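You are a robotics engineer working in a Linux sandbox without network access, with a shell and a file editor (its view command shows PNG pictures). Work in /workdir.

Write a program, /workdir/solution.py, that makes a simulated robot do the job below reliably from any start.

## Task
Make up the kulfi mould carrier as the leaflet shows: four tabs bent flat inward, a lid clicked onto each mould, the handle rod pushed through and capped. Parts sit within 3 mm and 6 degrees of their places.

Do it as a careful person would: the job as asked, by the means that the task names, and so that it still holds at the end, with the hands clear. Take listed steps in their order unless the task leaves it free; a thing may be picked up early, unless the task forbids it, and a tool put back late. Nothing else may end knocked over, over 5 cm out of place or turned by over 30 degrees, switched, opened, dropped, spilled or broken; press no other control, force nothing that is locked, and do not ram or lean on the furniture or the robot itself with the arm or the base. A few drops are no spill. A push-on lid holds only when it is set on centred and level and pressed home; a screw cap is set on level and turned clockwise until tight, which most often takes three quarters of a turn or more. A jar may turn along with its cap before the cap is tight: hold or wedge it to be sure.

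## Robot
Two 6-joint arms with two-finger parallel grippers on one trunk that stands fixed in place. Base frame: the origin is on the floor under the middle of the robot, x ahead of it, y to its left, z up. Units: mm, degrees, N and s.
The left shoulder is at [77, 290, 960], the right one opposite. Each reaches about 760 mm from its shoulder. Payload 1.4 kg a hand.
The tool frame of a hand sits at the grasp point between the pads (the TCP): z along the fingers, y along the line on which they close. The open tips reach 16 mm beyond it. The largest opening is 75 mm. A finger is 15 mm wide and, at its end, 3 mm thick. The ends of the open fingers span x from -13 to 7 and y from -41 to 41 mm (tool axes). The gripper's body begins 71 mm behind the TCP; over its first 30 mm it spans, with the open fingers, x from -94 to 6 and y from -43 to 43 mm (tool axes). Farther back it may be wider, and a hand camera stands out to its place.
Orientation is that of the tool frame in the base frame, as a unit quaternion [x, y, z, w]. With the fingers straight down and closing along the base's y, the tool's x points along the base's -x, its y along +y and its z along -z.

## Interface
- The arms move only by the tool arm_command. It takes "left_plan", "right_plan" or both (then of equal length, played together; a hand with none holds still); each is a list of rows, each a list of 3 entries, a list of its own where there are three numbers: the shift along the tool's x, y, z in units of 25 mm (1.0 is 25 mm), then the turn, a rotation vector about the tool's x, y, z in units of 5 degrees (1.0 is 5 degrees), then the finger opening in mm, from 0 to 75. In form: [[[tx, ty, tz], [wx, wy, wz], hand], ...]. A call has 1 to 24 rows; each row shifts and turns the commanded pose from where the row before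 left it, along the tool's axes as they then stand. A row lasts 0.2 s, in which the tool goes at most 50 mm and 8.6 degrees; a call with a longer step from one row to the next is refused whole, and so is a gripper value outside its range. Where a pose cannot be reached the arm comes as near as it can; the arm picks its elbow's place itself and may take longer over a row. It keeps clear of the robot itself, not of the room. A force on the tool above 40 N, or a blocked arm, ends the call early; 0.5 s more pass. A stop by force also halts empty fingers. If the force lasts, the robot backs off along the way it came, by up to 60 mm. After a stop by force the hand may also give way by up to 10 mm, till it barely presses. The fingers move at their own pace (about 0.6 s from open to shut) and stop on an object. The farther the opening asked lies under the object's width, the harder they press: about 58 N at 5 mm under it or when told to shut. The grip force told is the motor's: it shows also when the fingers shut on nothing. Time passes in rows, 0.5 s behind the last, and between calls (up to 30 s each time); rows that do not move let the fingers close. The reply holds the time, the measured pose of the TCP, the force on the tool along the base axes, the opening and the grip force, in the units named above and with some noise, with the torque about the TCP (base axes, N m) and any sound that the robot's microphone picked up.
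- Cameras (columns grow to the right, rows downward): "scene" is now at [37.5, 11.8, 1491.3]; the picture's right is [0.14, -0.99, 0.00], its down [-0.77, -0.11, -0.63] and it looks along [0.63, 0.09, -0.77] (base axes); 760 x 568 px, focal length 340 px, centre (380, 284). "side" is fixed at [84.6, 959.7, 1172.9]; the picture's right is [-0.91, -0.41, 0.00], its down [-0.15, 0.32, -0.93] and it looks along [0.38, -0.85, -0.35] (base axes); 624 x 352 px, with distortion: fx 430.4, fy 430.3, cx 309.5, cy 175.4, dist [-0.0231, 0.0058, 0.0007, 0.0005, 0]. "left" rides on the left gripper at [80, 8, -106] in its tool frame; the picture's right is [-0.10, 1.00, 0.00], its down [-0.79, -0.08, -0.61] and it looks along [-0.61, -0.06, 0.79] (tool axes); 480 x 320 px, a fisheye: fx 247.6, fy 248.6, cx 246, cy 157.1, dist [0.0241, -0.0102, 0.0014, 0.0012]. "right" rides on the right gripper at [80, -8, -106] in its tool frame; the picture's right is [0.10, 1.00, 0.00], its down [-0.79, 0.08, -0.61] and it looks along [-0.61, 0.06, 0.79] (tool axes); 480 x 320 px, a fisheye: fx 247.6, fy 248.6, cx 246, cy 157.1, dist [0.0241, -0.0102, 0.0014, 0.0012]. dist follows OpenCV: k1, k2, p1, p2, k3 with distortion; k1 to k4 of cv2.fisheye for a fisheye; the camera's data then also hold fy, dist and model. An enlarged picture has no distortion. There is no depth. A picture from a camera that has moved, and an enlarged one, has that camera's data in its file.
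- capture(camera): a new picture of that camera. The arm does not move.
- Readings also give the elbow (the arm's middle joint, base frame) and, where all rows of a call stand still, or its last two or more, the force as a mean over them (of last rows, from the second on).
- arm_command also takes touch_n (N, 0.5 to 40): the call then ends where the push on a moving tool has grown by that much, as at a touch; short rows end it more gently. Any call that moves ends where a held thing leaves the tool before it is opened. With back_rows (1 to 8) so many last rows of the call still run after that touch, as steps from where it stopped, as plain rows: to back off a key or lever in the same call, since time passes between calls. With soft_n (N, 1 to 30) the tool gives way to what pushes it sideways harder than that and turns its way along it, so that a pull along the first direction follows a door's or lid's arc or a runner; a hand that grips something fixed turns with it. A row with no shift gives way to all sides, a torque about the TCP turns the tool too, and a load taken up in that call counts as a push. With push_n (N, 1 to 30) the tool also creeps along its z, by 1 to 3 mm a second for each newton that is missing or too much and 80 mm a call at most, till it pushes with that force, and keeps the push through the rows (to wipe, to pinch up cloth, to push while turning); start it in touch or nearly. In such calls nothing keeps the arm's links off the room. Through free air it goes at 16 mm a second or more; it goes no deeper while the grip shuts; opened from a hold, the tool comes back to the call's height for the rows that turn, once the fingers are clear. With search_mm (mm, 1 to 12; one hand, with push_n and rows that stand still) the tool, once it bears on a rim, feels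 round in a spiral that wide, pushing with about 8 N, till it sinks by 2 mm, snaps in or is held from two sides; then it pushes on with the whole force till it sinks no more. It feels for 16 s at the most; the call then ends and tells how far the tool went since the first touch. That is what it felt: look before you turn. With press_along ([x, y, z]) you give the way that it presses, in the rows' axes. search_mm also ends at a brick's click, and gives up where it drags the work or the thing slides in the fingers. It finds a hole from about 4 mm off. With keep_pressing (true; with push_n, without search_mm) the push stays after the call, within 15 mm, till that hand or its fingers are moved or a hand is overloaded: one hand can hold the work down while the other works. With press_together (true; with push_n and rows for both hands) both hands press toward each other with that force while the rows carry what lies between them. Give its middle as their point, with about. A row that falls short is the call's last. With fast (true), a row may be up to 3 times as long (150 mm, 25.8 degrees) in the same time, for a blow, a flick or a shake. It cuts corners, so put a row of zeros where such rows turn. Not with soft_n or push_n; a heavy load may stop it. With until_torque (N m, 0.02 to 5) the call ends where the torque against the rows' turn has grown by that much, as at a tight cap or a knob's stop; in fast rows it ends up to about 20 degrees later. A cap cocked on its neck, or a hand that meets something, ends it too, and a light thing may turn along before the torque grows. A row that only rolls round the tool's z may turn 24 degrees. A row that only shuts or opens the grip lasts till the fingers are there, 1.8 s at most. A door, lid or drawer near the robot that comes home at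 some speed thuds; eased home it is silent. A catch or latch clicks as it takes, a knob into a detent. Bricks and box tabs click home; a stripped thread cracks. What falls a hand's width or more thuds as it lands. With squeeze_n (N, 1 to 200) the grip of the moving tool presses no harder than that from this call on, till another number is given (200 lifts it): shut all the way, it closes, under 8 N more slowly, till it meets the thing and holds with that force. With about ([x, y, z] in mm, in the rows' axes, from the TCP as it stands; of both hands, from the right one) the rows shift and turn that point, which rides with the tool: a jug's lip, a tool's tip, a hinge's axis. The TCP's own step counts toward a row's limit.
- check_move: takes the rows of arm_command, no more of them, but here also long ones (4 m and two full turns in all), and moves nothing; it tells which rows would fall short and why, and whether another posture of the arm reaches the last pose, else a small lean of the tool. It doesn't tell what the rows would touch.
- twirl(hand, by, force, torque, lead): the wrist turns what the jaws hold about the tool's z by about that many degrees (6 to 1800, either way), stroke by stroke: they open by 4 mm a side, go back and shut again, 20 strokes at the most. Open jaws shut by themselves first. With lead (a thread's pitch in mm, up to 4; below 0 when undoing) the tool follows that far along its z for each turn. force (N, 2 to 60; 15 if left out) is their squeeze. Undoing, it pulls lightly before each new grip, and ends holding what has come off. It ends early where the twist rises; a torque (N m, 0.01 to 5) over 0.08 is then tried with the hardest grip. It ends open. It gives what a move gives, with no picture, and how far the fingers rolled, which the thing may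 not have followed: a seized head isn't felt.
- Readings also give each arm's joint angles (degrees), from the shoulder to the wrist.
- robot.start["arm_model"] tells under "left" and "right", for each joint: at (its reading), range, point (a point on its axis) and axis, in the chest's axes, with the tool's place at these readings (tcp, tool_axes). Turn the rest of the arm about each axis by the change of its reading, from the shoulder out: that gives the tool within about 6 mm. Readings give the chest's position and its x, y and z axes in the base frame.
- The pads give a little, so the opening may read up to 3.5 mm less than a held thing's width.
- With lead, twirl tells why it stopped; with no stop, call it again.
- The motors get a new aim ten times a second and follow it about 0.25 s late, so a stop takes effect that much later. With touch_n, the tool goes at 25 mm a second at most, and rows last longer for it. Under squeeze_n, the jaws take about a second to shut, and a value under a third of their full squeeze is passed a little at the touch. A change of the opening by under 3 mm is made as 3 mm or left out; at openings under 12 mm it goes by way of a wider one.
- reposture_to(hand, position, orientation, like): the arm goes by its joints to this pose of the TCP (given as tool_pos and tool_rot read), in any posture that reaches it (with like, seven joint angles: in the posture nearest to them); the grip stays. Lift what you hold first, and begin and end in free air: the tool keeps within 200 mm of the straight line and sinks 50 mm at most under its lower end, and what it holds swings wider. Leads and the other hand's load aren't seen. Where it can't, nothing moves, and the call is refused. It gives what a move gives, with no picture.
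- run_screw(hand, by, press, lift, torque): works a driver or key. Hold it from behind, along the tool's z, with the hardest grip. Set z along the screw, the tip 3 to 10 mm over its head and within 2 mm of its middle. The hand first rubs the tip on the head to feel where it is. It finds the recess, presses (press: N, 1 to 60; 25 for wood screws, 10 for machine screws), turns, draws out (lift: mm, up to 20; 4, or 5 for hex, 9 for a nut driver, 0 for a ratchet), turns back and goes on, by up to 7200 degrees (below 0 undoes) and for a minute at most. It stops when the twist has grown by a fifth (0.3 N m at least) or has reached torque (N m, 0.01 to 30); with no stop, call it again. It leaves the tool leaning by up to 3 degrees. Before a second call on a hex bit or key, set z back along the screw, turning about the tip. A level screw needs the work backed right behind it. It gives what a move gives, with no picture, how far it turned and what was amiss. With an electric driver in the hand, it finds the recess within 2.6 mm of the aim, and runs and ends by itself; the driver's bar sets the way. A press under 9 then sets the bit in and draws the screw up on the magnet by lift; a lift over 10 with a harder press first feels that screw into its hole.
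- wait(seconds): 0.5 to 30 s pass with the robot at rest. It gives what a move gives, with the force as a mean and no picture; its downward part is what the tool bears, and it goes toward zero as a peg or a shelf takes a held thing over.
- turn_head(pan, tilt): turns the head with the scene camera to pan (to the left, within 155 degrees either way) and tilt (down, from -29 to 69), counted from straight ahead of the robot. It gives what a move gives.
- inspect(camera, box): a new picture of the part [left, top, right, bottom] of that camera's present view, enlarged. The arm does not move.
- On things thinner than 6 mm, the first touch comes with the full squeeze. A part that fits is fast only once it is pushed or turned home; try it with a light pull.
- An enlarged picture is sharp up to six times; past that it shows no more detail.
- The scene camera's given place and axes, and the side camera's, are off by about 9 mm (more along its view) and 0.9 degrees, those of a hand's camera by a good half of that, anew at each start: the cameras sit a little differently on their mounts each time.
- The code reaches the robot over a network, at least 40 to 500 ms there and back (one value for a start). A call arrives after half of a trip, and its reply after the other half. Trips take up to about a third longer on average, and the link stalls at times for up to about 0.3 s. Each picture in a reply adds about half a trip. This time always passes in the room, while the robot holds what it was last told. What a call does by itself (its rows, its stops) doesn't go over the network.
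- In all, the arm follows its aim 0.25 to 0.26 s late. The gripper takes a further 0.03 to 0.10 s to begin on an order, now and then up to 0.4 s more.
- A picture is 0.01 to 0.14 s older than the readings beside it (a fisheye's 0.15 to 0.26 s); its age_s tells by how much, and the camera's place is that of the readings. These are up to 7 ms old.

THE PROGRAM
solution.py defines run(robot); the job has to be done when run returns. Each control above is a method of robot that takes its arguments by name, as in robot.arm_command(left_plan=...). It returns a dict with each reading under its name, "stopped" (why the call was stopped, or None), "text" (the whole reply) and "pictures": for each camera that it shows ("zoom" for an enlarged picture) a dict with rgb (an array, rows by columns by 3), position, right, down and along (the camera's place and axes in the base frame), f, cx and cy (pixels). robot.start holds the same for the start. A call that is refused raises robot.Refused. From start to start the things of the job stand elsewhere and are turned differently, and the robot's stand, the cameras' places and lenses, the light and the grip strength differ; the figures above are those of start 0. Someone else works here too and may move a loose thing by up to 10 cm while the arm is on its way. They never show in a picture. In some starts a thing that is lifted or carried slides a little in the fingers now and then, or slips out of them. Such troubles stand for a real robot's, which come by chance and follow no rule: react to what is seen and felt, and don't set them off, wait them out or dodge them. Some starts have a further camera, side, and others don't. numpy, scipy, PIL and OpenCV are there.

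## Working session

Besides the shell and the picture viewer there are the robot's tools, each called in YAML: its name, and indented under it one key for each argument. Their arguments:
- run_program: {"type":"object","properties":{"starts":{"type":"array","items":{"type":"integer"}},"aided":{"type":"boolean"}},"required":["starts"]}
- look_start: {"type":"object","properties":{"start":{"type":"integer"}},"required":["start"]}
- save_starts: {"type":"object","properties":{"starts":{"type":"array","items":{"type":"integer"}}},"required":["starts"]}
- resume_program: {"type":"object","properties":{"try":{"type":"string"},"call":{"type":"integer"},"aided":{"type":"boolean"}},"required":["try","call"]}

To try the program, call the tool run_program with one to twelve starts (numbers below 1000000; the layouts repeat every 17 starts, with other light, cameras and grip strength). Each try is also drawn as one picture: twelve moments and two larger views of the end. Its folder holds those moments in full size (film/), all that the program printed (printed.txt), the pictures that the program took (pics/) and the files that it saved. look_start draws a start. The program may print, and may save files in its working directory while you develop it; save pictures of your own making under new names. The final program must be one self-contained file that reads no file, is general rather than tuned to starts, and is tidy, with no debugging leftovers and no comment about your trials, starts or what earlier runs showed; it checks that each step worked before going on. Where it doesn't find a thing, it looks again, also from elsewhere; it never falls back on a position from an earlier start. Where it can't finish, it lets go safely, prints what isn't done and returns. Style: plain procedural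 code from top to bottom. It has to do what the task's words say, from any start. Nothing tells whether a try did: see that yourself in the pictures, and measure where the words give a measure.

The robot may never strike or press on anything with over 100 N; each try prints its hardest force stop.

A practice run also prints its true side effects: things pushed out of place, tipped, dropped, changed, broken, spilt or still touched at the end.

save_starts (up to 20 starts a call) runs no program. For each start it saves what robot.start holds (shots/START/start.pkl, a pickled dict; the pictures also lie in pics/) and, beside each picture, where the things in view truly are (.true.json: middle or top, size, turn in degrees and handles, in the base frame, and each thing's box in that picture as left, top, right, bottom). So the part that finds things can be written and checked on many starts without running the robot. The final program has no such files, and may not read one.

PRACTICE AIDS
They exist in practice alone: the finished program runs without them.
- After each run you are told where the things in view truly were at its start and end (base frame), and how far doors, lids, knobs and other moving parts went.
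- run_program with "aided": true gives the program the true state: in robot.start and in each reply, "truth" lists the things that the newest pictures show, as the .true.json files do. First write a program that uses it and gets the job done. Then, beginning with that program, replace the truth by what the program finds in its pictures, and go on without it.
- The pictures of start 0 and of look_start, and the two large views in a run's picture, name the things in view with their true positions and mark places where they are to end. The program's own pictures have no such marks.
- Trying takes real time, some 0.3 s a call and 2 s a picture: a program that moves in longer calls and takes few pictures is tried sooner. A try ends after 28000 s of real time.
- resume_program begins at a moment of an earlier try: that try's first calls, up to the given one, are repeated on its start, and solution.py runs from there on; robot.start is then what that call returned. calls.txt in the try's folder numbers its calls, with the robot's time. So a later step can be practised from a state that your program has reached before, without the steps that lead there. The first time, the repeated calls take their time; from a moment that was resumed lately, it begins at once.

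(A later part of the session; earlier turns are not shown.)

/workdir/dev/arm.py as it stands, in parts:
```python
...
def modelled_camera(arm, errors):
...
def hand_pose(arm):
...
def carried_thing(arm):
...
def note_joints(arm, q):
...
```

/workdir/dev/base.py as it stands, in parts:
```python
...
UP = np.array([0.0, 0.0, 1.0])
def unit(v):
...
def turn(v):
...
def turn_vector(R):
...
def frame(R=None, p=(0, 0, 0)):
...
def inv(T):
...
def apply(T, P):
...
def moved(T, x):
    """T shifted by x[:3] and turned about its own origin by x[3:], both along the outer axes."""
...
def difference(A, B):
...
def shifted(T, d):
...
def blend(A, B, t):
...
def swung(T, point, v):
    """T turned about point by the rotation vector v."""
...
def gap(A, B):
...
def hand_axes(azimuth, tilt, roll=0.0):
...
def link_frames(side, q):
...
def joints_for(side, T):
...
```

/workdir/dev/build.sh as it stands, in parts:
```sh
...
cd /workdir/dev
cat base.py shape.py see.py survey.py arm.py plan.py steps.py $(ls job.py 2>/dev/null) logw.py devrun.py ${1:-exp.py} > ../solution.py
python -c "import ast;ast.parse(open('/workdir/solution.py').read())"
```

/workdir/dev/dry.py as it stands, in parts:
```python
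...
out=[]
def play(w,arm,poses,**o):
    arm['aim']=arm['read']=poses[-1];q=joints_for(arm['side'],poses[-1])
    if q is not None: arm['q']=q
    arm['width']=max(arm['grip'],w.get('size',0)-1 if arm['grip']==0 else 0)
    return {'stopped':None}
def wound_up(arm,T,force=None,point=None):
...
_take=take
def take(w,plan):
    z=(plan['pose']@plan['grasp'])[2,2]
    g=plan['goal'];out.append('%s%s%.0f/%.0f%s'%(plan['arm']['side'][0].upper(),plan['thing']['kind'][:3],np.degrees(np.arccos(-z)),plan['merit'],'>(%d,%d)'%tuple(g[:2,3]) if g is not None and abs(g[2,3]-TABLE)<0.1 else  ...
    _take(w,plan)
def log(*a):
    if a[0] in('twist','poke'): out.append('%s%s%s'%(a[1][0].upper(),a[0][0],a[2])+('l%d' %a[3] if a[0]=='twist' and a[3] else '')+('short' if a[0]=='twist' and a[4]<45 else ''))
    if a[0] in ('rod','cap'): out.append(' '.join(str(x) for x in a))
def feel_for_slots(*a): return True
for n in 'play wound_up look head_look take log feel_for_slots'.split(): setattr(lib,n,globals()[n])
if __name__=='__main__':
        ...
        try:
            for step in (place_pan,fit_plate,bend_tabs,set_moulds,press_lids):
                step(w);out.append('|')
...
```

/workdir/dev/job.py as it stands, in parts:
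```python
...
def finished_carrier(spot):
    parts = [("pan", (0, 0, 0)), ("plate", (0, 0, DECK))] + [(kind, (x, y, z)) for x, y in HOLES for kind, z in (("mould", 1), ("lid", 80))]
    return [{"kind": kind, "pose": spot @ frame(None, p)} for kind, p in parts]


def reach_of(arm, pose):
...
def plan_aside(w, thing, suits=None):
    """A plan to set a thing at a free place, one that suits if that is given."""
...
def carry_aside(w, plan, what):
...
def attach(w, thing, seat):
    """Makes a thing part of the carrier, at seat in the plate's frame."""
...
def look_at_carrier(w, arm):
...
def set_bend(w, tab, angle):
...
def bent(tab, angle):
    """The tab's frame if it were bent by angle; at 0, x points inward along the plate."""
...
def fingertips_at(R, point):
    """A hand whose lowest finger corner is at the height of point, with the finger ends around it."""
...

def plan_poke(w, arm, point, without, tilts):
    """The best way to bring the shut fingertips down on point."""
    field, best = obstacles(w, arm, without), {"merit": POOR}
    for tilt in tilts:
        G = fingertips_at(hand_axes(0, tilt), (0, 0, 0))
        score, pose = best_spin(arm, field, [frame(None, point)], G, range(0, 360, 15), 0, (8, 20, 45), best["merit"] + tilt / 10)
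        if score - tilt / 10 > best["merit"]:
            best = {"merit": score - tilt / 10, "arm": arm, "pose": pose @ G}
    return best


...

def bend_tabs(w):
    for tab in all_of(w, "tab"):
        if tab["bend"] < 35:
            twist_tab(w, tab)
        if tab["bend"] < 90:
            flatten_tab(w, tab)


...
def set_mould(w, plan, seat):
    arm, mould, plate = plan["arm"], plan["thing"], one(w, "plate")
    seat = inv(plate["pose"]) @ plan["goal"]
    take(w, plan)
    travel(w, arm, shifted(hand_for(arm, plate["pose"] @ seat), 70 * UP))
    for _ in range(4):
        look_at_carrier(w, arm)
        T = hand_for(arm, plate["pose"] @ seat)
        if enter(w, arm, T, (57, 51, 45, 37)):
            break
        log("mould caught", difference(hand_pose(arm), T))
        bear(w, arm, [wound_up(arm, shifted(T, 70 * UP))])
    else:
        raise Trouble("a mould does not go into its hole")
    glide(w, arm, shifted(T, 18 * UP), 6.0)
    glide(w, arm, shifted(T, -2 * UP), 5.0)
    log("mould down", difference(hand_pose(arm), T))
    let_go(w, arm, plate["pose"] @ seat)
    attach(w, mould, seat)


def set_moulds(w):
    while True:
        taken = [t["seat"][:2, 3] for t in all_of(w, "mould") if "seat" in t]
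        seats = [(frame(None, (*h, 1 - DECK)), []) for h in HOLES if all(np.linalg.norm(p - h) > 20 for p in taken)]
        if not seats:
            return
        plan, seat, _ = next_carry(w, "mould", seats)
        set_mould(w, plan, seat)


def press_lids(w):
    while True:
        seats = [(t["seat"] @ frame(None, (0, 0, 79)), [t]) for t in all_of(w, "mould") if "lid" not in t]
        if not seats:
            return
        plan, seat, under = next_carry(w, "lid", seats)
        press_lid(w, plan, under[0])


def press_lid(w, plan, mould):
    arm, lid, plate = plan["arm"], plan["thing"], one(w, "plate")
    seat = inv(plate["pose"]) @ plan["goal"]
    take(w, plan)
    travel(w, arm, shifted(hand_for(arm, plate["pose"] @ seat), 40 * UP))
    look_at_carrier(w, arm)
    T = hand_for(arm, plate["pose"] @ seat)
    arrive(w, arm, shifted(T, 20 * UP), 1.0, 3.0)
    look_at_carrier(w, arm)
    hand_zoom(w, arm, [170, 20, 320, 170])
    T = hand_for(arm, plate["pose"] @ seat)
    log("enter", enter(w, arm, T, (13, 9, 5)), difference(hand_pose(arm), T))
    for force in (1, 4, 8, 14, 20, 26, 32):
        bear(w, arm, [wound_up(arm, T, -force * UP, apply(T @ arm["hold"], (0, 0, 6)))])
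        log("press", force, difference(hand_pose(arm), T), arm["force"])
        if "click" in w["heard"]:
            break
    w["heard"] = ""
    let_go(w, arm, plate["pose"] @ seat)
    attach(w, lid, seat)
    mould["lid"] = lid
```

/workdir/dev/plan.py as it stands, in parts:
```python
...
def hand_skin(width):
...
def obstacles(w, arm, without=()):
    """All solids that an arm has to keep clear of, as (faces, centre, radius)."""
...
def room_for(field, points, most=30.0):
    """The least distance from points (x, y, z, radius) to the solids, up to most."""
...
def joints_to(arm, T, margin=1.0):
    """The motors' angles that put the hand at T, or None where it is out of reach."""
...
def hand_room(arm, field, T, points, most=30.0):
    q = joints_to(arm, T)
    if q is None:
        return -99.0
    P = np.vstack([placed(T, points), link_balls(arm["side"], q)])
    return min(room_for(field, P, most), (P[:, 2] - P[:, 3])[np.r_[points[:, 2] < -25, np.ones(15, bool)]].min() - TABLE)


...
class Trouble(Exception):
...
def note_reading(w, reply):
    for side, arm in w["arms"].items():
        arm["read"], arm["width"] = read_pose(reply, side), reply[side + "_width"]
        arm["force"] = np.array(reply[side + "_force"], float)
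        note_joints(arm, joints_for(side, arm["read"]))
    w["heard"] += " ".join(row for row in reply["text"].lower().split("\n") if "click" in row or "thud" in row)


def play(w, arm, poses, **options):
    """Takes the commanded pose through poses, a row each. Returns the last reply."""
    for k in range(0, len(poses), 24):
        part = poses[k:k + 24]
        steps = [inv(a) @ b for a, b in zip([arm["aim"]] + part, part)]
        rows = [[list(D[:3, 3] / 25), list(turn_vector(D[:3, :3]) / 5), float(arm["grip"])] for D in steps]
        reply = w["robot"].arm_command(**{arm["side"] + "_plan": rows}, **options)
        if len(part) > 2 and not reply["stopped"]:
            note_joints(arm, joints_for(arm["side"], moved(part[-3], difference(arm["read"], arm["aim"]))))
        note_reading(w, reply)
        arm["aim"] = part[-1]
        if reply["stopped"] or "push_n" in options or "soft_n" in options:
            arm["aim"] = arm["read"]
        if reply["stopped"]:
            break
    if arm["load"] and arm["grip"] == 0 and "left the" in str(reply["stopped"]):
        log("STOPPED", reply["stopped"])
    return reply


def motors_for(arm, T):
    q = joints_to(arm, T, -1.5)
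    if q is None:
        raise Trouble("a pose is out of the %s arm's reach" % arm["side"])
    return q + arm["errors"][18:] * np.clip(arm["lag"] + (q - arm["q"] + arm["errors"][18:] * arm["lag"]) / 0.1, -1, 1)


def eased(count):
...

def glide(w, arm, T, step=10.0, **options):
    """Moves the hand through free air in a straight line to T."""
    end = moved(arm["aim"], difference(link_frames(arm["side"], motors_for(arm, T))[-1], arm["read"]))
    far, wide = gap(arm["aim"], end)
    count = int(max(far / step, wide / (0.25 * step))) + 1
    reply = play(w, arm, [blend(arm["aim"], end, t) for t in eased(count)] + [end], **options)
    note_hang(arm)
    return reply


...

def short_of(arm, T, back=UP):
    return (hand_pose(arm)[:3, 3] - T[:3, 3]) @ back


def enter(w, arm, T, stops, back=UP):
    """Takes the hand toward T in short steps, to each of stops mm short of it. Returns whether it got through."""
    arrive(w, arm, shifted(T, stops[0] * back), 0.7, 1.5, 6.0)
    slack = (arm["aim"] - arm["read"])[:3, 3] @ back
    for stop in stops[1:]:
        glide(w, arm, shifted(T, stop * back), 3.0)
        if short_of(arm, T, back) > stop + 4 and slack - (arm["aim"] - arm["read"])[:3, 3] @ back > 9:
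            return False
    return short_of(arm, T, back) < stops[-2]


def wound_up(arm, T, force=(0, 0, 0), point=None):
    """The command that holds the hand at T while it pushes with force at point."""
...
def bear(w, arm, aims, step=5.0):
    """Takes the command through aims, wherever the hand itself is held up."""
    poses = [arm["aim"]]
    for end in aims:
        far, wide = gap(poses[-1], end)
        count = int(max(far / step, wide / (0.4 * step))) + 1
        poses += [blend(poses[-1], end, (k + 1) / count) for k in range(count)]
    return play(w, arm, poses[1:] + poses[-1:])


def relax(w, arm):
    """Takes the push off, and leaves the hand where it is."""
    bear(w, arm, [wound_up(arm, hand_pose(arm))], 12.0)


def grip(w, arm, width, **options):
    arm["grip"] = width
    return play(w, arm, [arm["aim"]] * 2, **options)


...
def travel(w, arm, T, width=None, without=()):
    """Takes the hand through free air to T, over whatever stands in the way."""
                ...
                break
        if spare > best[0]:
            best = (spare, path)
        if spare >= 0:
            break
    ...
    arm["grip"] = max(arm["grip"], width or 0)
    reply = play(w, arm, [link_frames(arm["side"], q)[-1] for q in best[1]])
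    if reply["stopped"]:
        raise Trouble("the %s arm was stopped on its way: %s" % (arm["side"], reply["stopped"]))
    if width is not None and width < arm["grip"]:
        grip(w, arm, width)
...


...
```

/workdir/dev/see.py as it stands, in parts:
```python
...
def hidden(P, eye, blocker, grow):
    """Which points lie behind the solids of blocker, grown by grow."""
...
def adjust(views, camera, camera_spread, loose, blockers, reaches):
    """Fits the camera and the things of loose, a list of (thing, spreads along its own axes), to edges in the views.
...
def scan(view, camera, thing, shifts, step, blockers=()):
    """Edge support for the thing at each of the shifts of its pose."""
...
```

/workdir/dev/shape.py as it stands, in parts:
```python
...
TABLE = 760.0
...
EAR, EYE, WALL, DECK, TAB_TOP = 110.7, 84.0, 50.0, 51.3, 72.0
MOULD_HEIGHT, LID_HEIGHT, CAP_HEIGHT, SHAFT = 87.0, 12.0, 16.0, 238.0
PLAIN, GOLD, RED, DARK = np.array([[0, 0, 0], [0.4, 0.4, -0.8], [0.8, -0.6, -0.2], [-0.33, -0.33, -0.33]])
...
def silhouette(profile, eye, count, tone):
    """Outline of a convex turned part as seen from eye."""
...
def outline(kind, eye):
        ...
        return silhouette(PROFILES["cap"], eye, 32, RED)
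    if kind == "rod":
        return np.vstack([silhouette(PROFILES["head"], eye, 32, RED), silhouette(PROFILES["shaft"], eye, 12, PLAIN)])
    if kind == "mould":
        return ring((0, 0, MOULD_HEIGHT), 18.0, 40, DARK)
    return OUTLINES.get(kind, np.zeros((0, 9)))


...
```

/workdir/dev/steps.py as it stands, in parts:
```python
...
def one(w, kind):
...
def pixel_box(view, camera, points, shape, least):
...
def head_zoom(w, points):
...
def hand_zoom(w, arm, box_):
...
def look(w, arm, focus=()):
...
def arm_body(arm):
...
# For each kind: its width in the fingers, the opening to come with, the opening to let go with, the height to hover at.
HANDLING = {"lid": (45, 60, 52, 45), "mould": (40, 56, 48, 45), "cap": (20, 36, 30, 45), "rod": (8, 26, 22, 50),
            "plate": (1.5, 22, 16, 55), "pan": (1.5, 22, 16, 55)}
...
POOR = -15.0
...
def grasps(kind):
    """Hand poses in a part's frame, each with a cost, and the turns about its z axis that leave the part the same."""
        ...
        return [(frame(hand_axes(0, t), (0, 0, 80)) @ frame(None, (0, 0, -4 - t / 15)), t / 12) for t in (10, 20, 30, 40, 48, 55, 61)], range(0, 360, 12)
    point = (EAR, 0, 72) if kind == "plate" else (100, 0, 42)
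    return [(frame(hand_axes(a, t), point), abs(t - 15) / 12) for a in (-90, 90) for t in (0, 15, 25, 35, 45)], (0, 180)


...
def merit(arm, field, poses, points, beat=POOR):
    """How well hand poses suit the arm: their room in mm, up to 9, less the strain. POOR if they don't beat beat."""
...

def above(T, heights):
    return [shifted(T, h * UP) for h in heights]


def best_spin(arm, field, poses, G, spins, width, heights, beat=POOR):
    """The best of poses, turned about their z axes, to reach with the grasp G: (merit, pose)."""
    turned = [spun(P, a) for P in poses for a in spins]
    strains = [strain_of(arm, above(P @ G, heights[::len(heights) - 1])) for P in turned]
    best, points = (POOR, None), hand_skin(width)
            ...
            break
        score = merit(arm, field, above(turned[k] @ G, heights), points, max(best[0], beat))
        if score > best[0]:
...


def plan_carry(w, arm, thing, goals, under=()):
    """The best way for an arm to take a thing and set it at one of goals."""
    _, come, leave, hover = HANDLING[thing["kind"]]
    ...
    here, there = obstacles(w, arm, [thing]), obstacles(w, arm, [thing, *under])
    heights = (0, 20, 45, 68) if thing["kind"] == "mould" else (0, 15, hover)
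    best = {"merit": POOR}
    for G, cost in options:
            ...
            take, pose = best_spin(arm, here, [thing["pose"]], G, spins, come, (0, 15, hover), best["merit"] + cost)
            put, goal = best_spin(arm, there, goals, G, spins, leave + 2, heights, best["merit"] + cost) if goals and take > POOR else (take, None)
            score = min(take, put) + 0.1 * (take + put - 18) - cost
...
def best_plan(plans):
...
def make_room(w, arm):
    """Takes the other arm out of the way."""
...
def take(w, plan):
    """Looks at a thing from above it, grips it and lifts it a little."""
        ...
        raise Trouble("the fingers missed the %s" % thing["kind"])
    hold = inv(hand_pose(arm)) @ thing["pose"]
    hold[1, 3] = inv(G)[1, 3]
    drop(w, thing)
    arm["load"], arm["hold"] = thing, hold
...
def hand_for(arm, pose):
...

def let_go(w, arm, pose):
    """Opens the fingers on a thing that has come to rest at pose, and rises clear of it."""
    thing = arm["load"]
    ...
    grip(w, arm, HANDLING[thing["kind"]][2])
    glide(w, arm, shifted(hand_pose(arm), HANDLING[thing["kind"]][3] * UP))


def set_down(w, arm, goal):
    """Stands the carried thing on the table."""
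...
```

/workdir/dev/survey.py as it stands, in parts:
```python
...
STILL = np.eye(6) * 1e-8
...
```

View /workdir/dev/a.png

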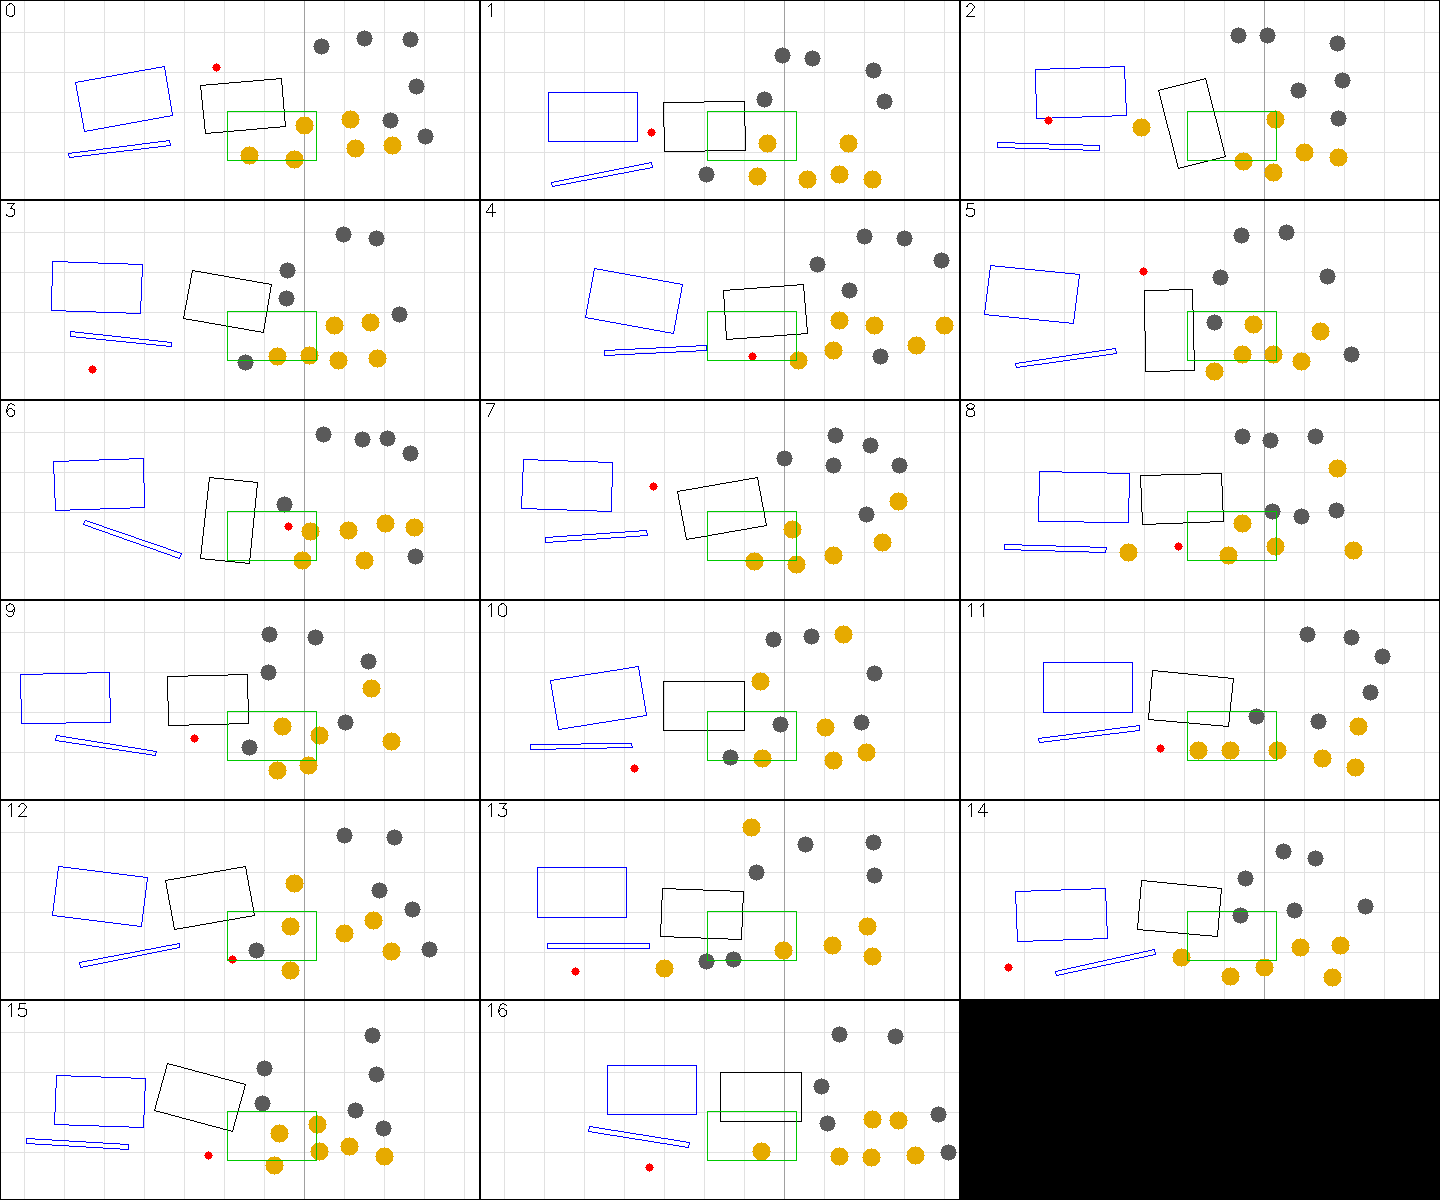

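```bash
cd /workdir/dev; python - <<'E'
s=open('plan.py').read()
a=s.index('def play(');b=s.index('def motors_for')
s=s[:a]+'''def send(w, moves):
    """Takes the commands through moves, pairs of an arm and its poses, a row each. Returns why they stopped, if they did."""
    for k in range(0, len(moves[0][1]), 24):
        plans = {}
        for arm, poses in moves:
            steps = [inv(a) @ b for a, b in zip([arm["aim"]] + poses[k:], poses[k:k + 24])]
            plans[arm["side"] + "_plan"] = [[list(D[:3, 3] / 25), list(turn_vector(D[:3, :3]) / 5), float(arm["grip"])] for D in steps]
        reply = w["robot"].arm_command(**plans)
        for arm, poses in moves:
            part = poses[k:k + 24]
            if len(part) > 2 and not reply["stopped"]:
                note_joints(arm, joints_for(arm["side"], moved(part[-3], difference(arm["read"], arm["aim"]))))
            arm["aim"] = part[-1]
        note_reading(w, reply)
        if reply["stopped"]:
            for arm, _ in moves:
                arm["aim"] = arm["read"]
            return reply["stopped"]
    return None


def play(w, arm, poses):
    stopped = send(w, [(arm, poses)])
    if stopped:
        raise Trouble("the %s arm was stopped: %s" % (arm["side"], stopped))


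'''+s[b:]
s=s.replace('''" ".join(row for row in reply["text"].lower().split("\\n") if "click" in row or "thud" in row)''','''str(reply.get("heard", ""))''')
a=s.index('def glide(');b=s.index('def short_of')
s=s[:a]+'''def glide(w, arm, T, step=10.0):
    """Moves the hand through free air in a straight line to T."""
    end = moved(arm["aim"], difference(link_frames(arm["side"], motors_for(arm, T))[-1], arm["read"]))
    far, wide = gap(arm["aim"], end)
    count = int(max(far / step, wide / (0.25 * step))) + 1
    play(w, arm, [blend(arm["aim"], end, t) for t in eased(count)] + [end])


def note_hang(arm):
    q = joints_for(arm["side"], arm["aim"])
    arm["hang"] = np.zeros(6) if q is None else q - arm["q"]


def working_point(arm):
    """The point in the hand's frame that has to be in the right place: the fingertips, or the front end of the load."""
    return apply(arm["hold"], (0, 0, SHAFT if arm["load"]["kind"] == "rod" else 0)) if arm["load"] else np.array([0, 0, 10.0])


def way_to(arm, T):
    return apply(T, working_point(arm)) - apply(hand_pose(arm), working_point(arm))


def arrive(w, arm, T, across=0.7, along=1.5, step=10.0, back=UP):
    """Glides to T and takes up what the soft joints leave. Backs off if something is in the way."""
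    before, sag = arm["aim"], difference(arm["aim"], arm["read"])[:3]
    for attempt in range(10):
        way, askew = way_to(arm, T), gap(T, hand_pose(arm))[1] > max(0.6, across / 2)
        if np.linalg.norm(way - (way @ back) * back) < across and abs(way @ back) < along and not askew:
            break
        glide(w, arm, T if not attempt else blend(hand_pose(arm), T, 0.8) if askew else shifted(hand_pose(arm), 0.8 * way), step)
        if np.linalg.norm(difference(arm["aim"], arm["read"])[:3] - sag) > 15:
            break
    if np.linalg.norm(way_to(arm, T)) > 3 + along:
        bear(w, arm, [before], 10.0)
        raise Trouble("something is in the way of the %s hand" % arm["side"])
    note_hang(arm)


'''+s[b:]
s=s.replace('''    return (hand_pose(arm)[:3, 3] - T[:3, 3]) @ back
''','''    return -way_to(arm, T) @ back
''')
s=s.replace('''    arrive(w, arm, shifted(T, stops[0] * back), 0.7, 1.5, 6.0)
''','''    arrive(w, arm, shifted(T, stops[0] * back), 0.7, 1.5, 6.0, back)
''')
s=s.replace('''    return play(w, arm, poses[1:] + poses[-1:])
''','''    play(w, arm, poses[1:] + poses[-1:])


def pulse(w, pushes):
    """Presses and eases off again, for each of pushes: (arm, T, force, point). Returns whether something snapped in."""
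    shares = [0.15, 0.28, 0.41, 0.54, 0.66, 0.77, 0.86, 0.94, 1, 1, 1, 1, 1, 0.87, 0.74, 0.61, 0.48, 0.35, 0.22, 0.12, 0.08, 0.08]
    w["heard"] = ""
    send(w, [(arm, [wound_up(arm, T, share * force, point) for share in shares]) for arm, T, force, point in pushes])
    return "snap" in w["heard"] or "click" in w["heard"]
''')
s=s.replace('''def grip(w, arm, width, **options):
    arm["grip"] = width
    return play(w, arm, [arm["aim"]] * 2, **options)''','''def grip(w, arm, width):
    arm["grip"] = width
    send(w, [(arm, [arm["aim"]] * 2)])''')
s=s.replace('''    reply = play(w, arm, [link_frames(arm["side"], q)[-1] for q in best[1]])
    if reply["stopped"]:
        raise Trouble("the %s arm was stopped on its way: %s" % (arm["side"], reply["stopped"]))
''','''    play(w, arm, [link_frames(arm["side"], q)[-1] for q in best[1]])
''')
s=s.replace('''    return min(room_for(field, P, most), (P[:, 2] - P[:, 3])[np.r_[points[:, 2] < -25, np.ones(15, bool)]].min() - TABLE)''',
'''    over_table = P[:, 2] - P[:, 3] - TABLE + np.r_[np.where(points[:, 2] < -25, 0, 8), np.zeros(15)]
    return min(room_for(field, P, most), over_table.min())''')
open('plan.py','w').write(s)

s=open('steps.py').read()
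s=s.replace('"rod": (8, 26, 22, 50)','"rod": (20, 34, 30, 50)')
s=s.replace('''    point = (EAR, 0, 72) if''','''    if kind == "rod":
        axes = [(turn([0, 90 + t, 0]) @ turn([0, 0, 180]), t) for t in (0, 12, 24)]
        return [(frame(R, (7, 0, -7 * np.tan(np.radians(t))) - R @ (6, 0, 16)), t / 12) for R, t in axes], range(0, 360, 8)
    point = (EAR, 0, 72) if''')
s=s.replace('''def above(T, heights):
    return [shifted(T, h * UP) for h in heights]


def best_spin(arm, field, poses, G, spins, width, heights, beat=POOR):''','''def above(T, heights, back=UP):
    return [shifted(T, h * back) for h in heights]


def best_spin(arm, field, poses, G, spins, width, heights, beat=POOR, back=UP):''')
s=s.replace('above(P @ G, heights[::len(heights) - 1])','above(P @ G, heights[::len(heights) - 1], back)').replace('above(turned[k] @ G, heights)','above(turned[k] @ G, heights, back)')
s=s.replace('''def plan_carry(w, arm, thing, goals, under=()):
    """The best way for an arm to take a thing and set it at one of goals."""''','''def plan_carry(w, arm, thing, goals, under=(), back=UP):
    """The best way for an arm to take a thing and bring it to one of goals, coming from the side of back."""''')
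s=s.replace('''    heights = (0, 20, 45, 68) if thing["kind"] == "mould" else (0, 15, hover)
''','''    heights = {"mould": (0, 20, 45, 70), "rod": (12, 90, 180, 275)}.get(thing["kind"], (0, 15, hover))
''')
s=s.replace('heights, best["merit"] + cost) if goals','heights, best["merit"] + cost, back) if goals')
s=s.replace('''    hold = inv(hand_pose(arm)) @ thing["pose"]
    hold[1, 3]''','''    hold = inv(hand_pose(arm)) @ thing["pose"]
    hold = swung(hold, (0, 0, 8), np.degrees(np.cross(hold[:3, :3] @ G[:3, 1], (0, 1, 0))))
    hold[1, 3]''')
s=s.replace('''def let_go(w, arm, pose):
    """Opens the fingers on a thing that has come to rest at pose, and rises clear of it."""''','''def let_go(w, arm, pose, back=UP):
    """Opens the fingers on a thing that has come to rest at pose, and draws back clear of it."""''')
s=s.replace('HANDLING[thing["kind"]][3] * UP))\n\n\ndef set_down','HANDLING[thing["kind"]][3] * back))\n\n\ndef set_down')
open('steps.py','w').write(s)

s=open('job.py').read()
a=s.index('def plan_poke');b=s.index('def bend_tabs')
s=s[:a]+'''def plan_poke(w, arm, point, without):
    """The best way to bring the shut fingertips down on point."""
    field, best = obstacles(w, arm, without), {"merit": POOR}
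    for tilt in (0, 10, 20, 30, 40):
        G = fingertips_at(hand_axes(0, tilt), (0, 0, 0))
        score, pose = best_spin(arm, field, [frame(None, point)], G, range(0, 360, 15), 0, (8, 20, 45), best["merit"] + tilt / 10)
        if score - tilt / 10 > best["merit"]:
            best = {"merit": score - tilt / 10, "arm": arm, "pose": pose @ G}
    return best


def poke(w, point, without, clear, force):
    """Presses down on a point of the carrier with the shut fingertips, from clear mm above. Returns whether it snapped."""
    plan, plate = best_plan(plan_poke(w, arm, point, without) for arm in w["arms"].values()), one(w, "plate")
    if plan["merit"] <= POOR:
        raise Trouble("no way to press on a %s" % without[0]["kind"])
    arm, G = plan["arm"], inv(plate["pose"]) @ plan["pose"]
    log("poke", arm["side"], "%.1f" % plan["merit"], plan["pose"][:3, 2], plan["pose"][:3, 0])
    make_room(w, arm)
    travel(w, arm, shifted(plan["pose"], 45 * UP), 0)
    look_at_carrier(w, arm)
    T = plate["pose"] @ G
    arrive(w, arm, shifted(T, clear * UP), 1.0, 2.0)
    bear(w, arm, [wound_up(arm, T)], 4)
    snapped = pulse(w, [(arm, T, -force * UP, apply(T, (3, 0, 16)))])
    log("pressed", difference(hand_pose(arm), T), arm["force"], snapped)
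    bear(w, arm, [wound_up(arm, shifted(T, 45 * UP))], 12)
    return snapped


def flatten_tab(w, tab):
    poke(w, apply(bent(tab, 0), (15, 0, 3)), [tab], 18, 19)
    set_bend(w, tab, 90)


'''+s[b:]
s=s.replace('(*h, 1 - DECK)','(*h, 2 - DECK)').replace('(0, 0, 79)','(0, 0, 77)').replace('(("mould", 1), ("lid", 80))','(("mould", 2), ("lid", 79))')
s=s.replace('(57, 51, 45, 37)','(56, 50, 44, 36)').replace('    glide(w, arm, shifted(T, -2 * UP), 5.0)\n','    glide(w, arm, shifted(T, -1 * UP), 5.0)\n')
a=s.index('def press_lid(w')
s=s[:a]+'''def press_lid(w, plan, mould):
    arm, lid, plate = plan["arm"], plan["thing"], one(w, "plate")
    seat = inv(plate["pose"]) @ plan["goal"]
    take(w, plan)
    travel(w, arm, shifted(hand_for(arm, plate["pose"] @ seat), 35 * UP))
    for _ in range(4):
        look_at_carrier(w, arm)
        T = hand_for(arm, plate["pose"] @ seat)
        middle = apply(plate["pose"] @ seat, (0, 0, 6))
        enter(w, arm, T, (14, 10, 6))
        bear(w, arm, [wound_up(arm, T, -3 * UP, middle)])
        log("lid down", difference(hand_pose(arm), T))
        if short_of(arm, T) < 4:
            break
        bear(w, arm, [wound_up(arm, shifted(T, 28 * UP))])
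    else:
        raise Trouble("a lid does not go onto its mould")
    snapped = any(pulse(w, [(arm, T, -force * UP, middle)]) for force in (21, 25))
    log("lid pressed", snapped, difference(hand_pose(arm), T))
    let_go(w, arm, plate["pose"] @ seat)
    attach(w, lid, seat)
    mould["lid"], lid["fast"] = lid, snapped


# ---------------------------------------------------------------- the rod and its cap

def rod_seat(w):
    """Where the rod ends up in the plate's frame, with its head to the left."""
    s = np.sign(one(w, "plate")["pose"][1, 0])
    return frame(turn([0, 0, 90 + 90 * s]) @ turn([0, 90, 0]), (s * (EAR + 1), 0, EYE))


def watch(w, arm, points):
    """Brings a hand's camera to where it sees points from low down, and leaves the head its view of them."""
    field, best = obstacles(w, arm), (POOR, None)
    for azimuth, distance, tilt in [(a, d, t) for a in (40, 50, 30, 60) for d in (240, 290) for t in (58, 48)]:
        R = hand_axes(azimuth, tilt)
        T = frame(R, np.mean(points, 0) - R @ (arm["mount"][:3, 3] + distance * unit((-0.3, 0, 0.95))))
        score = merit(arm, field, [T], hand_skin(arm["width"]), best[0] + 0.5)
        if score > best[0] and not any(hidden(points, w["head"][:3, 3], b, 15).any() for b in arm_body(dict(arm, q=joints_to(arm, T)))):
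            best = (score, T)
    if best[1] is None:
        raise Trouble("no place to watch the rod from")
    travel(w, arm, best[1])


def front_end(arm, eye):
    """The end of the carried rod or cap that goes in first, as a thing of its own."""
    load = carried_thing(arm)
    if load["kind"] == "cap":
        return {"kind": "cap", "pose": load["pose"]}
    pose = load["pose"] @ frame(None, (0, 0, SHAFT))
    M = silhouette([(4, -60), (4, -40), (4, -20), (4, -2.5), (2, 0)], apply(inv(pose), eye), 24, PLAIN)
    return {"kind": "tip", "pose": pose, "outline": M[(M[:, 2] > -3) | (abs(M[:, 5]) > 0.9)], "middle": (0, 0, -20)}


def offset_in(view, camera, w, arm, target, far):
    """Where one picture shows the load's front end from target, a point of the plate: (line of sight, offset), or None."""
    plate, end = dict(one(w, "plate")), front_end(arm, camera[:3, 3])
    blockers = [plate] + [t for t in w["things"] if "seat" in t] + [part for a in w["arms"].values() for part in arm_body(a)[1:]]
    adjust([view], camera, STILL, [(plate, [2, 2, 2, 0.1, 0.1, 0.3])], blockers + [arm["load"]], [4, 3, 2, 1.5, 1, 0.7])
    sight, axis = unit(end["pose"][:3, 3] - camera[:3, 3]), end["pose"][:3, 2]
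    across = unit(np.cross(sight, axis))
    shifts = np.array([a * across + b * axis for a in np.arange(-far, far + 0.1, 0.5) for b in np.arange(-6, 6.1, 1.0)])
    end["pose"] = shifted(end["pose"], shifts[scan(view, camera, end, shifts, 1.0, blockers).argmax()])
    adjust([view], camera, STILL, [(end, [2, 2, 2, 3, 3, 0.01])], blockers, [2, 1.5, 1, 0.7])
    log("offset", "%.2f/%d %.2f/%d" % (plate["match"], plate["seen"], end["match"], end["seen"]), end["pose"][:3, 3] - apply(plate["pose"], target))
    w.setdefault("dbg", []).append((w["robot"].n, camera, plate, end))
    if min(plate["match"], end["match"]) < 0.5 or min(plate["seen"], end["seen"]) < 10:
        return None
    return sight, end["pose"][:3, 3] - apply(plate["pose"], target)


def sight_load(w, arm, watcher, target, far):
    """Corrects how the load is held from two pictures of its front end next to target. Returns the size of the change."""
    view = look_at_carrier(w, watcher)
    camera = watcher["fix"] @ modelled_camera(watcher, watcher["errors"])
    eye, end = apply(one(w, "plate")["pose"], target), apply(hand_pose(arm), working_point(arm))
    points = np.array([p + (25 + far / 2) * d for p in (eye, end) for d in np.vstack([np.eye(3), -np.eye(3)])])
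    close = hand_zoom(w, watcher, pixel_box(view, camera, points, view["rgb"].shape, 40))
    seen = [s for s in (offset_in(head_zoom(w, points), w["head"], w, arm, target, far), offset_in(close, camera, w, arm, target, far)) if s]
    if not seen:
        raise Trouble("the %s is not to be seen at the ear" % arm["load"]["kind"])
    flat = [np.eye(3) - np.outer(sight, sight) for sight, _ in seen]
    change = np.linalg.solve(sum(flat) + 0.02 * np.eye(3), sum(F @ (eye + offset - end) for F, (_, offset) in zip(flat, seen)))
    pose = carried_thing(arm)["pose"]
    if arm["load"]["kind"] == "rod":
        pose = swung(pose, pose[:3, 3], np.degrees(np.cross(pose[:3, 2], change) / SHAFT))
    arm["hold"] = inv(hand_pose(arm)) @ shifted(pose, end + change - apply(pose, apply(inv(arm["hold"]), working_point(arm))))
    log("sighted", change)
    return np.linalg.norm(change)


def thread_eye(w, arm, watcher, seat, depth):
    """Takes the rod's tip through the eye that lies depth mm along the seated rod."""
    plate, target = one(w, "plate"), apply(seat, (0, 0, depth))

    def line_up():
        return hand_for(arm, plate["pose"] @ seat @ frame(None, (0, 0, depth - SHAFT))), -(plate["pose"] @ seat)[:3, 2]

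    for attempt in range(4):
        for far in (30, 10, 10):
            T, back = line_up()
            arrive(w, arm, shifted(T, 27 * back), 1.5, 3.0, 8.0, back)
            if sight_load(w, arm, watcher, target, far) < 4:
                break
        T, back = line_up()
        glide(w, arm, shifted(T, 12 * back), 6.0)
        through = enter(w, arm, T, (4, -1, -6, -11), back)
        log("eye", through, way_to(arm, T), difference(hand_pose(arm), T))
        if through:
            return
        bear(w, arm, [wound_up(arm, shifted(T, 20 * back))])
    raise Trouble("the rod does not go through an eye")


def push_rod(w):
    arm, watcher, plate, rod = w["arms"]["left"], w["arms"]["right"], one(w, "plate"), one(w, "rod")
    goal = plate["pose"] @ rod_seat(w)
    plan = plan_carry(w, arm, rod, [goal], [], -goal[:3, 2])
    if plan["merit"] <= POOR:
        raise Trouble("no way to take the rod")
    log("rod", "%.1f" % plan["merit"], (plan["pose"] @ plan["grasp"])[:3, 2], (plan["goal"] @ plan["grasp"])[:3, 2])
    seat = inv(plate["pose"]) @ plan["goal"]

    def along(short):
        return hand_for(arm, plate["pose"] @ seat @ frame(None, (0, 0, -short)))

    take(w, plan)
    travel(w, arm, along(SHAFT + 37))
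    look(w, arm)
    watch(w, watcher, apply(plate["pose"] @ seat, [(0, 0, 0), (0, 0, -40)]))
    thread_eye(w, arm, watcher, seat, 0)
    watch(w, watcher, apply(plate["pose"] @ seat, [(0, 0, 2 * EAR), (0, 0, 2 * EAR - 40)]))
    for short in np.linspace(SHAFT - 35, 70, 5):
        glide(w, arm, along(short), 8.0)
        log("along", way_to(arm, along(short)), arm["force"])
    thread_eye(w, arm, watcher, seat, 2 * EAR)
    seat = seat @ frame(None, (0, 0, -short_of(arm, along(0), -goal[:3, 2])))
    let_go(w, arm, plate["pose"] @ seat)
    attach(w, rod, seat)


def cap_seat(w):
    return rod_seat(w) @ frame(None, (0, 0, 2 * EAR + 3))


def back_rod(w, arm):
    """Pushes the rod home with the backs of the shut fingers, and leaves them there. Returns that pose in the plate's frame."""
    plate, rod = one(w, "plate"), one(w, "rod")
    goal, G = plate["pose"] @ rod_seat(w), shifted(grasps("rod")[0][0][0], (5, 0, -16))
    score, pose = best_spin(arm, obstacles(w, arm, [rod]), [goal], G, range(-24, 25, 8), 0, (0, 25), POOR, -goal[:3, 2])
    if score <= POOR:
        raise Trouble("no way to hold the rod")
    G = inv(plate["pose"]) @ pose @ G
    travel(w, arm, shifted(plate["pose"] @ G, 45 * UP - 22 * goal[:3, 2]), 0)
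    look_at_carrier(w, arm)
    arrive(w, arm, shifted(plate["pose"] @ G, -20 * goal[:3, 2]), 1.5, 2.5)
    bear(w, arm, [wound_up(arm, plate["pose"] @ G, 1.0 * goal[:3, 2])], 3)
    log("backed", difference(hand_pose(arm), plate["pose"] @ G))
    attach(w, rod, rod_seat(w))
    return G


def press_cap(w):
    arm, other, plate, cap = w["arms"]["right"], w["arms"]["left"], one(w, "plate"), one(w, "cap")
    goal = plate["pose"] @ cap_seat(w)

    def plan_from(pose):
        return plan_carry(dict(w, things=[t for t in w["things"] if t is not cap]), arm, dict(cap, pose=pose), [goal], [], goal[:3, 2])

    if plan_from(cap["pose"])["merit"] < -2:
        carry_aside(w, plan_aside(w, cap, lambda P: reach_of(arm, P) < 520 and plan_from(P)["merit"] > -2), "the cap to the right hand")
    plan = dict(plan_from(cap["pose"]), thing=cap)
    log("cap", "%.1f" % plan["merit"], (plan["pose"] @ plan["grasp"])[:3, 2], (plan["goal"] @ plan["grasp"])[:3, 2], joints_to(arm, plan["goal"] @ plan["grasp"]))
    seat, back = inv(plate["pose"]) @ plan["goal"], goal[:3, 2]
    take(w, plan)
    travel(w, arm, shifted(hand_for(arm, plate["pose"] @ seat), 45 * back))
    behind = back_rod(w, other)
    for attempt in range(4):
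        arrive(w, arm, shifted(hand_for(arm, plate["pose"] @ seat), 26 * back), 1.5, 3.0, 8.0, back)
        sight_load(w, arm, arm, apply(rod_seat(w), (0, 0, 2 * EAR)), 5)
        T, back = hand_for(arm, plate["pose"] @ seat), (plate["pose"] @ seat)[:3, 2]
        middle = apply(plate["pose"] @ seat, (0, 0, 8))
        enter(w, arm, T, (18, 13, 8), back)
        bear(w, arm, [wound_up(arm, T, -2 * back, middle)])
        log("cap on", way_to(arm, T), difference(hand_pose(other), plate["pose"] @ behind))
        if short_of(arm, T, back) < 7:
            break
        bear(w, arm, [wound_up(arm, shifted(T, 24 * back))])
    else:
        raise Trouble("the cap does not go onto the rod")
    head = apply(plate["pose"] @ rod_seat(w), (0, 0, -16))
    for force in (12, 18, 24, 30):
        snapped = pulse(w, [(arm, T, -force * back, middle), (other, plate["pose"] @ behind, force * back, head)])
        log("cap pressed", force, snapped, way_to(arm, T), difference(hand_pose(other), plate["pose"] @ behind))
        if snapped:
            break
    bear(w, other, [wound_up(other, shifted(hand_pose(other), -20 * back))])
    let_go(w, arm, plate["pose"] @ seat, back)
    attach(w, cap, seat)
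    cap["fast"] = snapped
'''
open('job.py','w').write(s)

s=open('dry.py').read()
s=s.replace('''def play(w,arm,poses,**o):
    arm['aim']=arm['read']=poses[-1];q=joints_for(arm['side'],poses[-1])
    if q is not None: arm['q']=q
    arm['width']=max(arm['grip'],w.get('size',0)-1 if arm['grip']==0 else 0)
    return {'stopped':None}''','''def send(w,moves):
    for arm,poses in moves:
        arm['aim']=arm['read']=poses[-1];q=joints_for(arm['side'],poses[-1])
        if q is not None: arm['q']=q
        arm['width']=max(arm['grip'],w.get('size',0)-1 if arm['grip']==0 and w.get('taking') else arm['width'] if arm['load'] else 0)
    w['heard']='snap'
def sight_load(*a): return 0''')
s=s.replace("    _take(w,plan)","    w['taking']=True;_take(w,plan);w['taking']=False")
s=s.replace("'play wound_up","'send sight_load wound_up").replace("set_moulds,press_lids)","set_moulds,press_lids,push_rod,press_cap)")
s=s.replace("out.append(' '.join(str(x) for x in a))","out.append(' '.join(str(np.round(x,1)) if not isinstance(x,str) else x for x in a))")
open('dry.py','w').write(s)
E
export OMP_NUM_THREADS=1 OPENBLAS_NUM_THREADS=1; (timeout 550 python dry.py 0 1 6 > d1.txt 2>&1 & timeout 550 python dry.py 9 14 15 > d2.txt 2>&1; wait); cat d1.txt d2.txt | awk -F'|' '{print substr($1,1,8), $6, "|", $7, (NF<6? $NF:"")}'
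```

```text
0 22s Rl  rod 6.4 [ 0. -0. -1.] [-0. -0. -1.] Lrod0/6 TROUBLE no place to watch the rod from |  
1 23s Rl  rod 6.6 [ 0. -0. -1.] [-0. -0. -1.] Lrod0/7 TROUBLE no place to watch the rod from |  
6 20s Lc  rod 6.5 [ 0.1 -0.  -1. ] [-0. -0. -1.] Lrod8/7 TROUBLE no place to watch the rod from |  
9 22s Lm  rod 6.4 [ 0.1 -0.  -1. ] [-0. -0. -1.] Lrod8/6 TROUBLE no place to watch the rod from |  
14 30s R  rod 6.4 [ 0. -0. -1.] [-0. -0. -1.] Lrod0/6 TROUBLE no place to watch the rod from |  
15 19s L  |   Lmou10/8 Lmou30/6 Lmou40/4 Lmou40/2 Rmou61/2 TROUBLE no free way for the right arm
```

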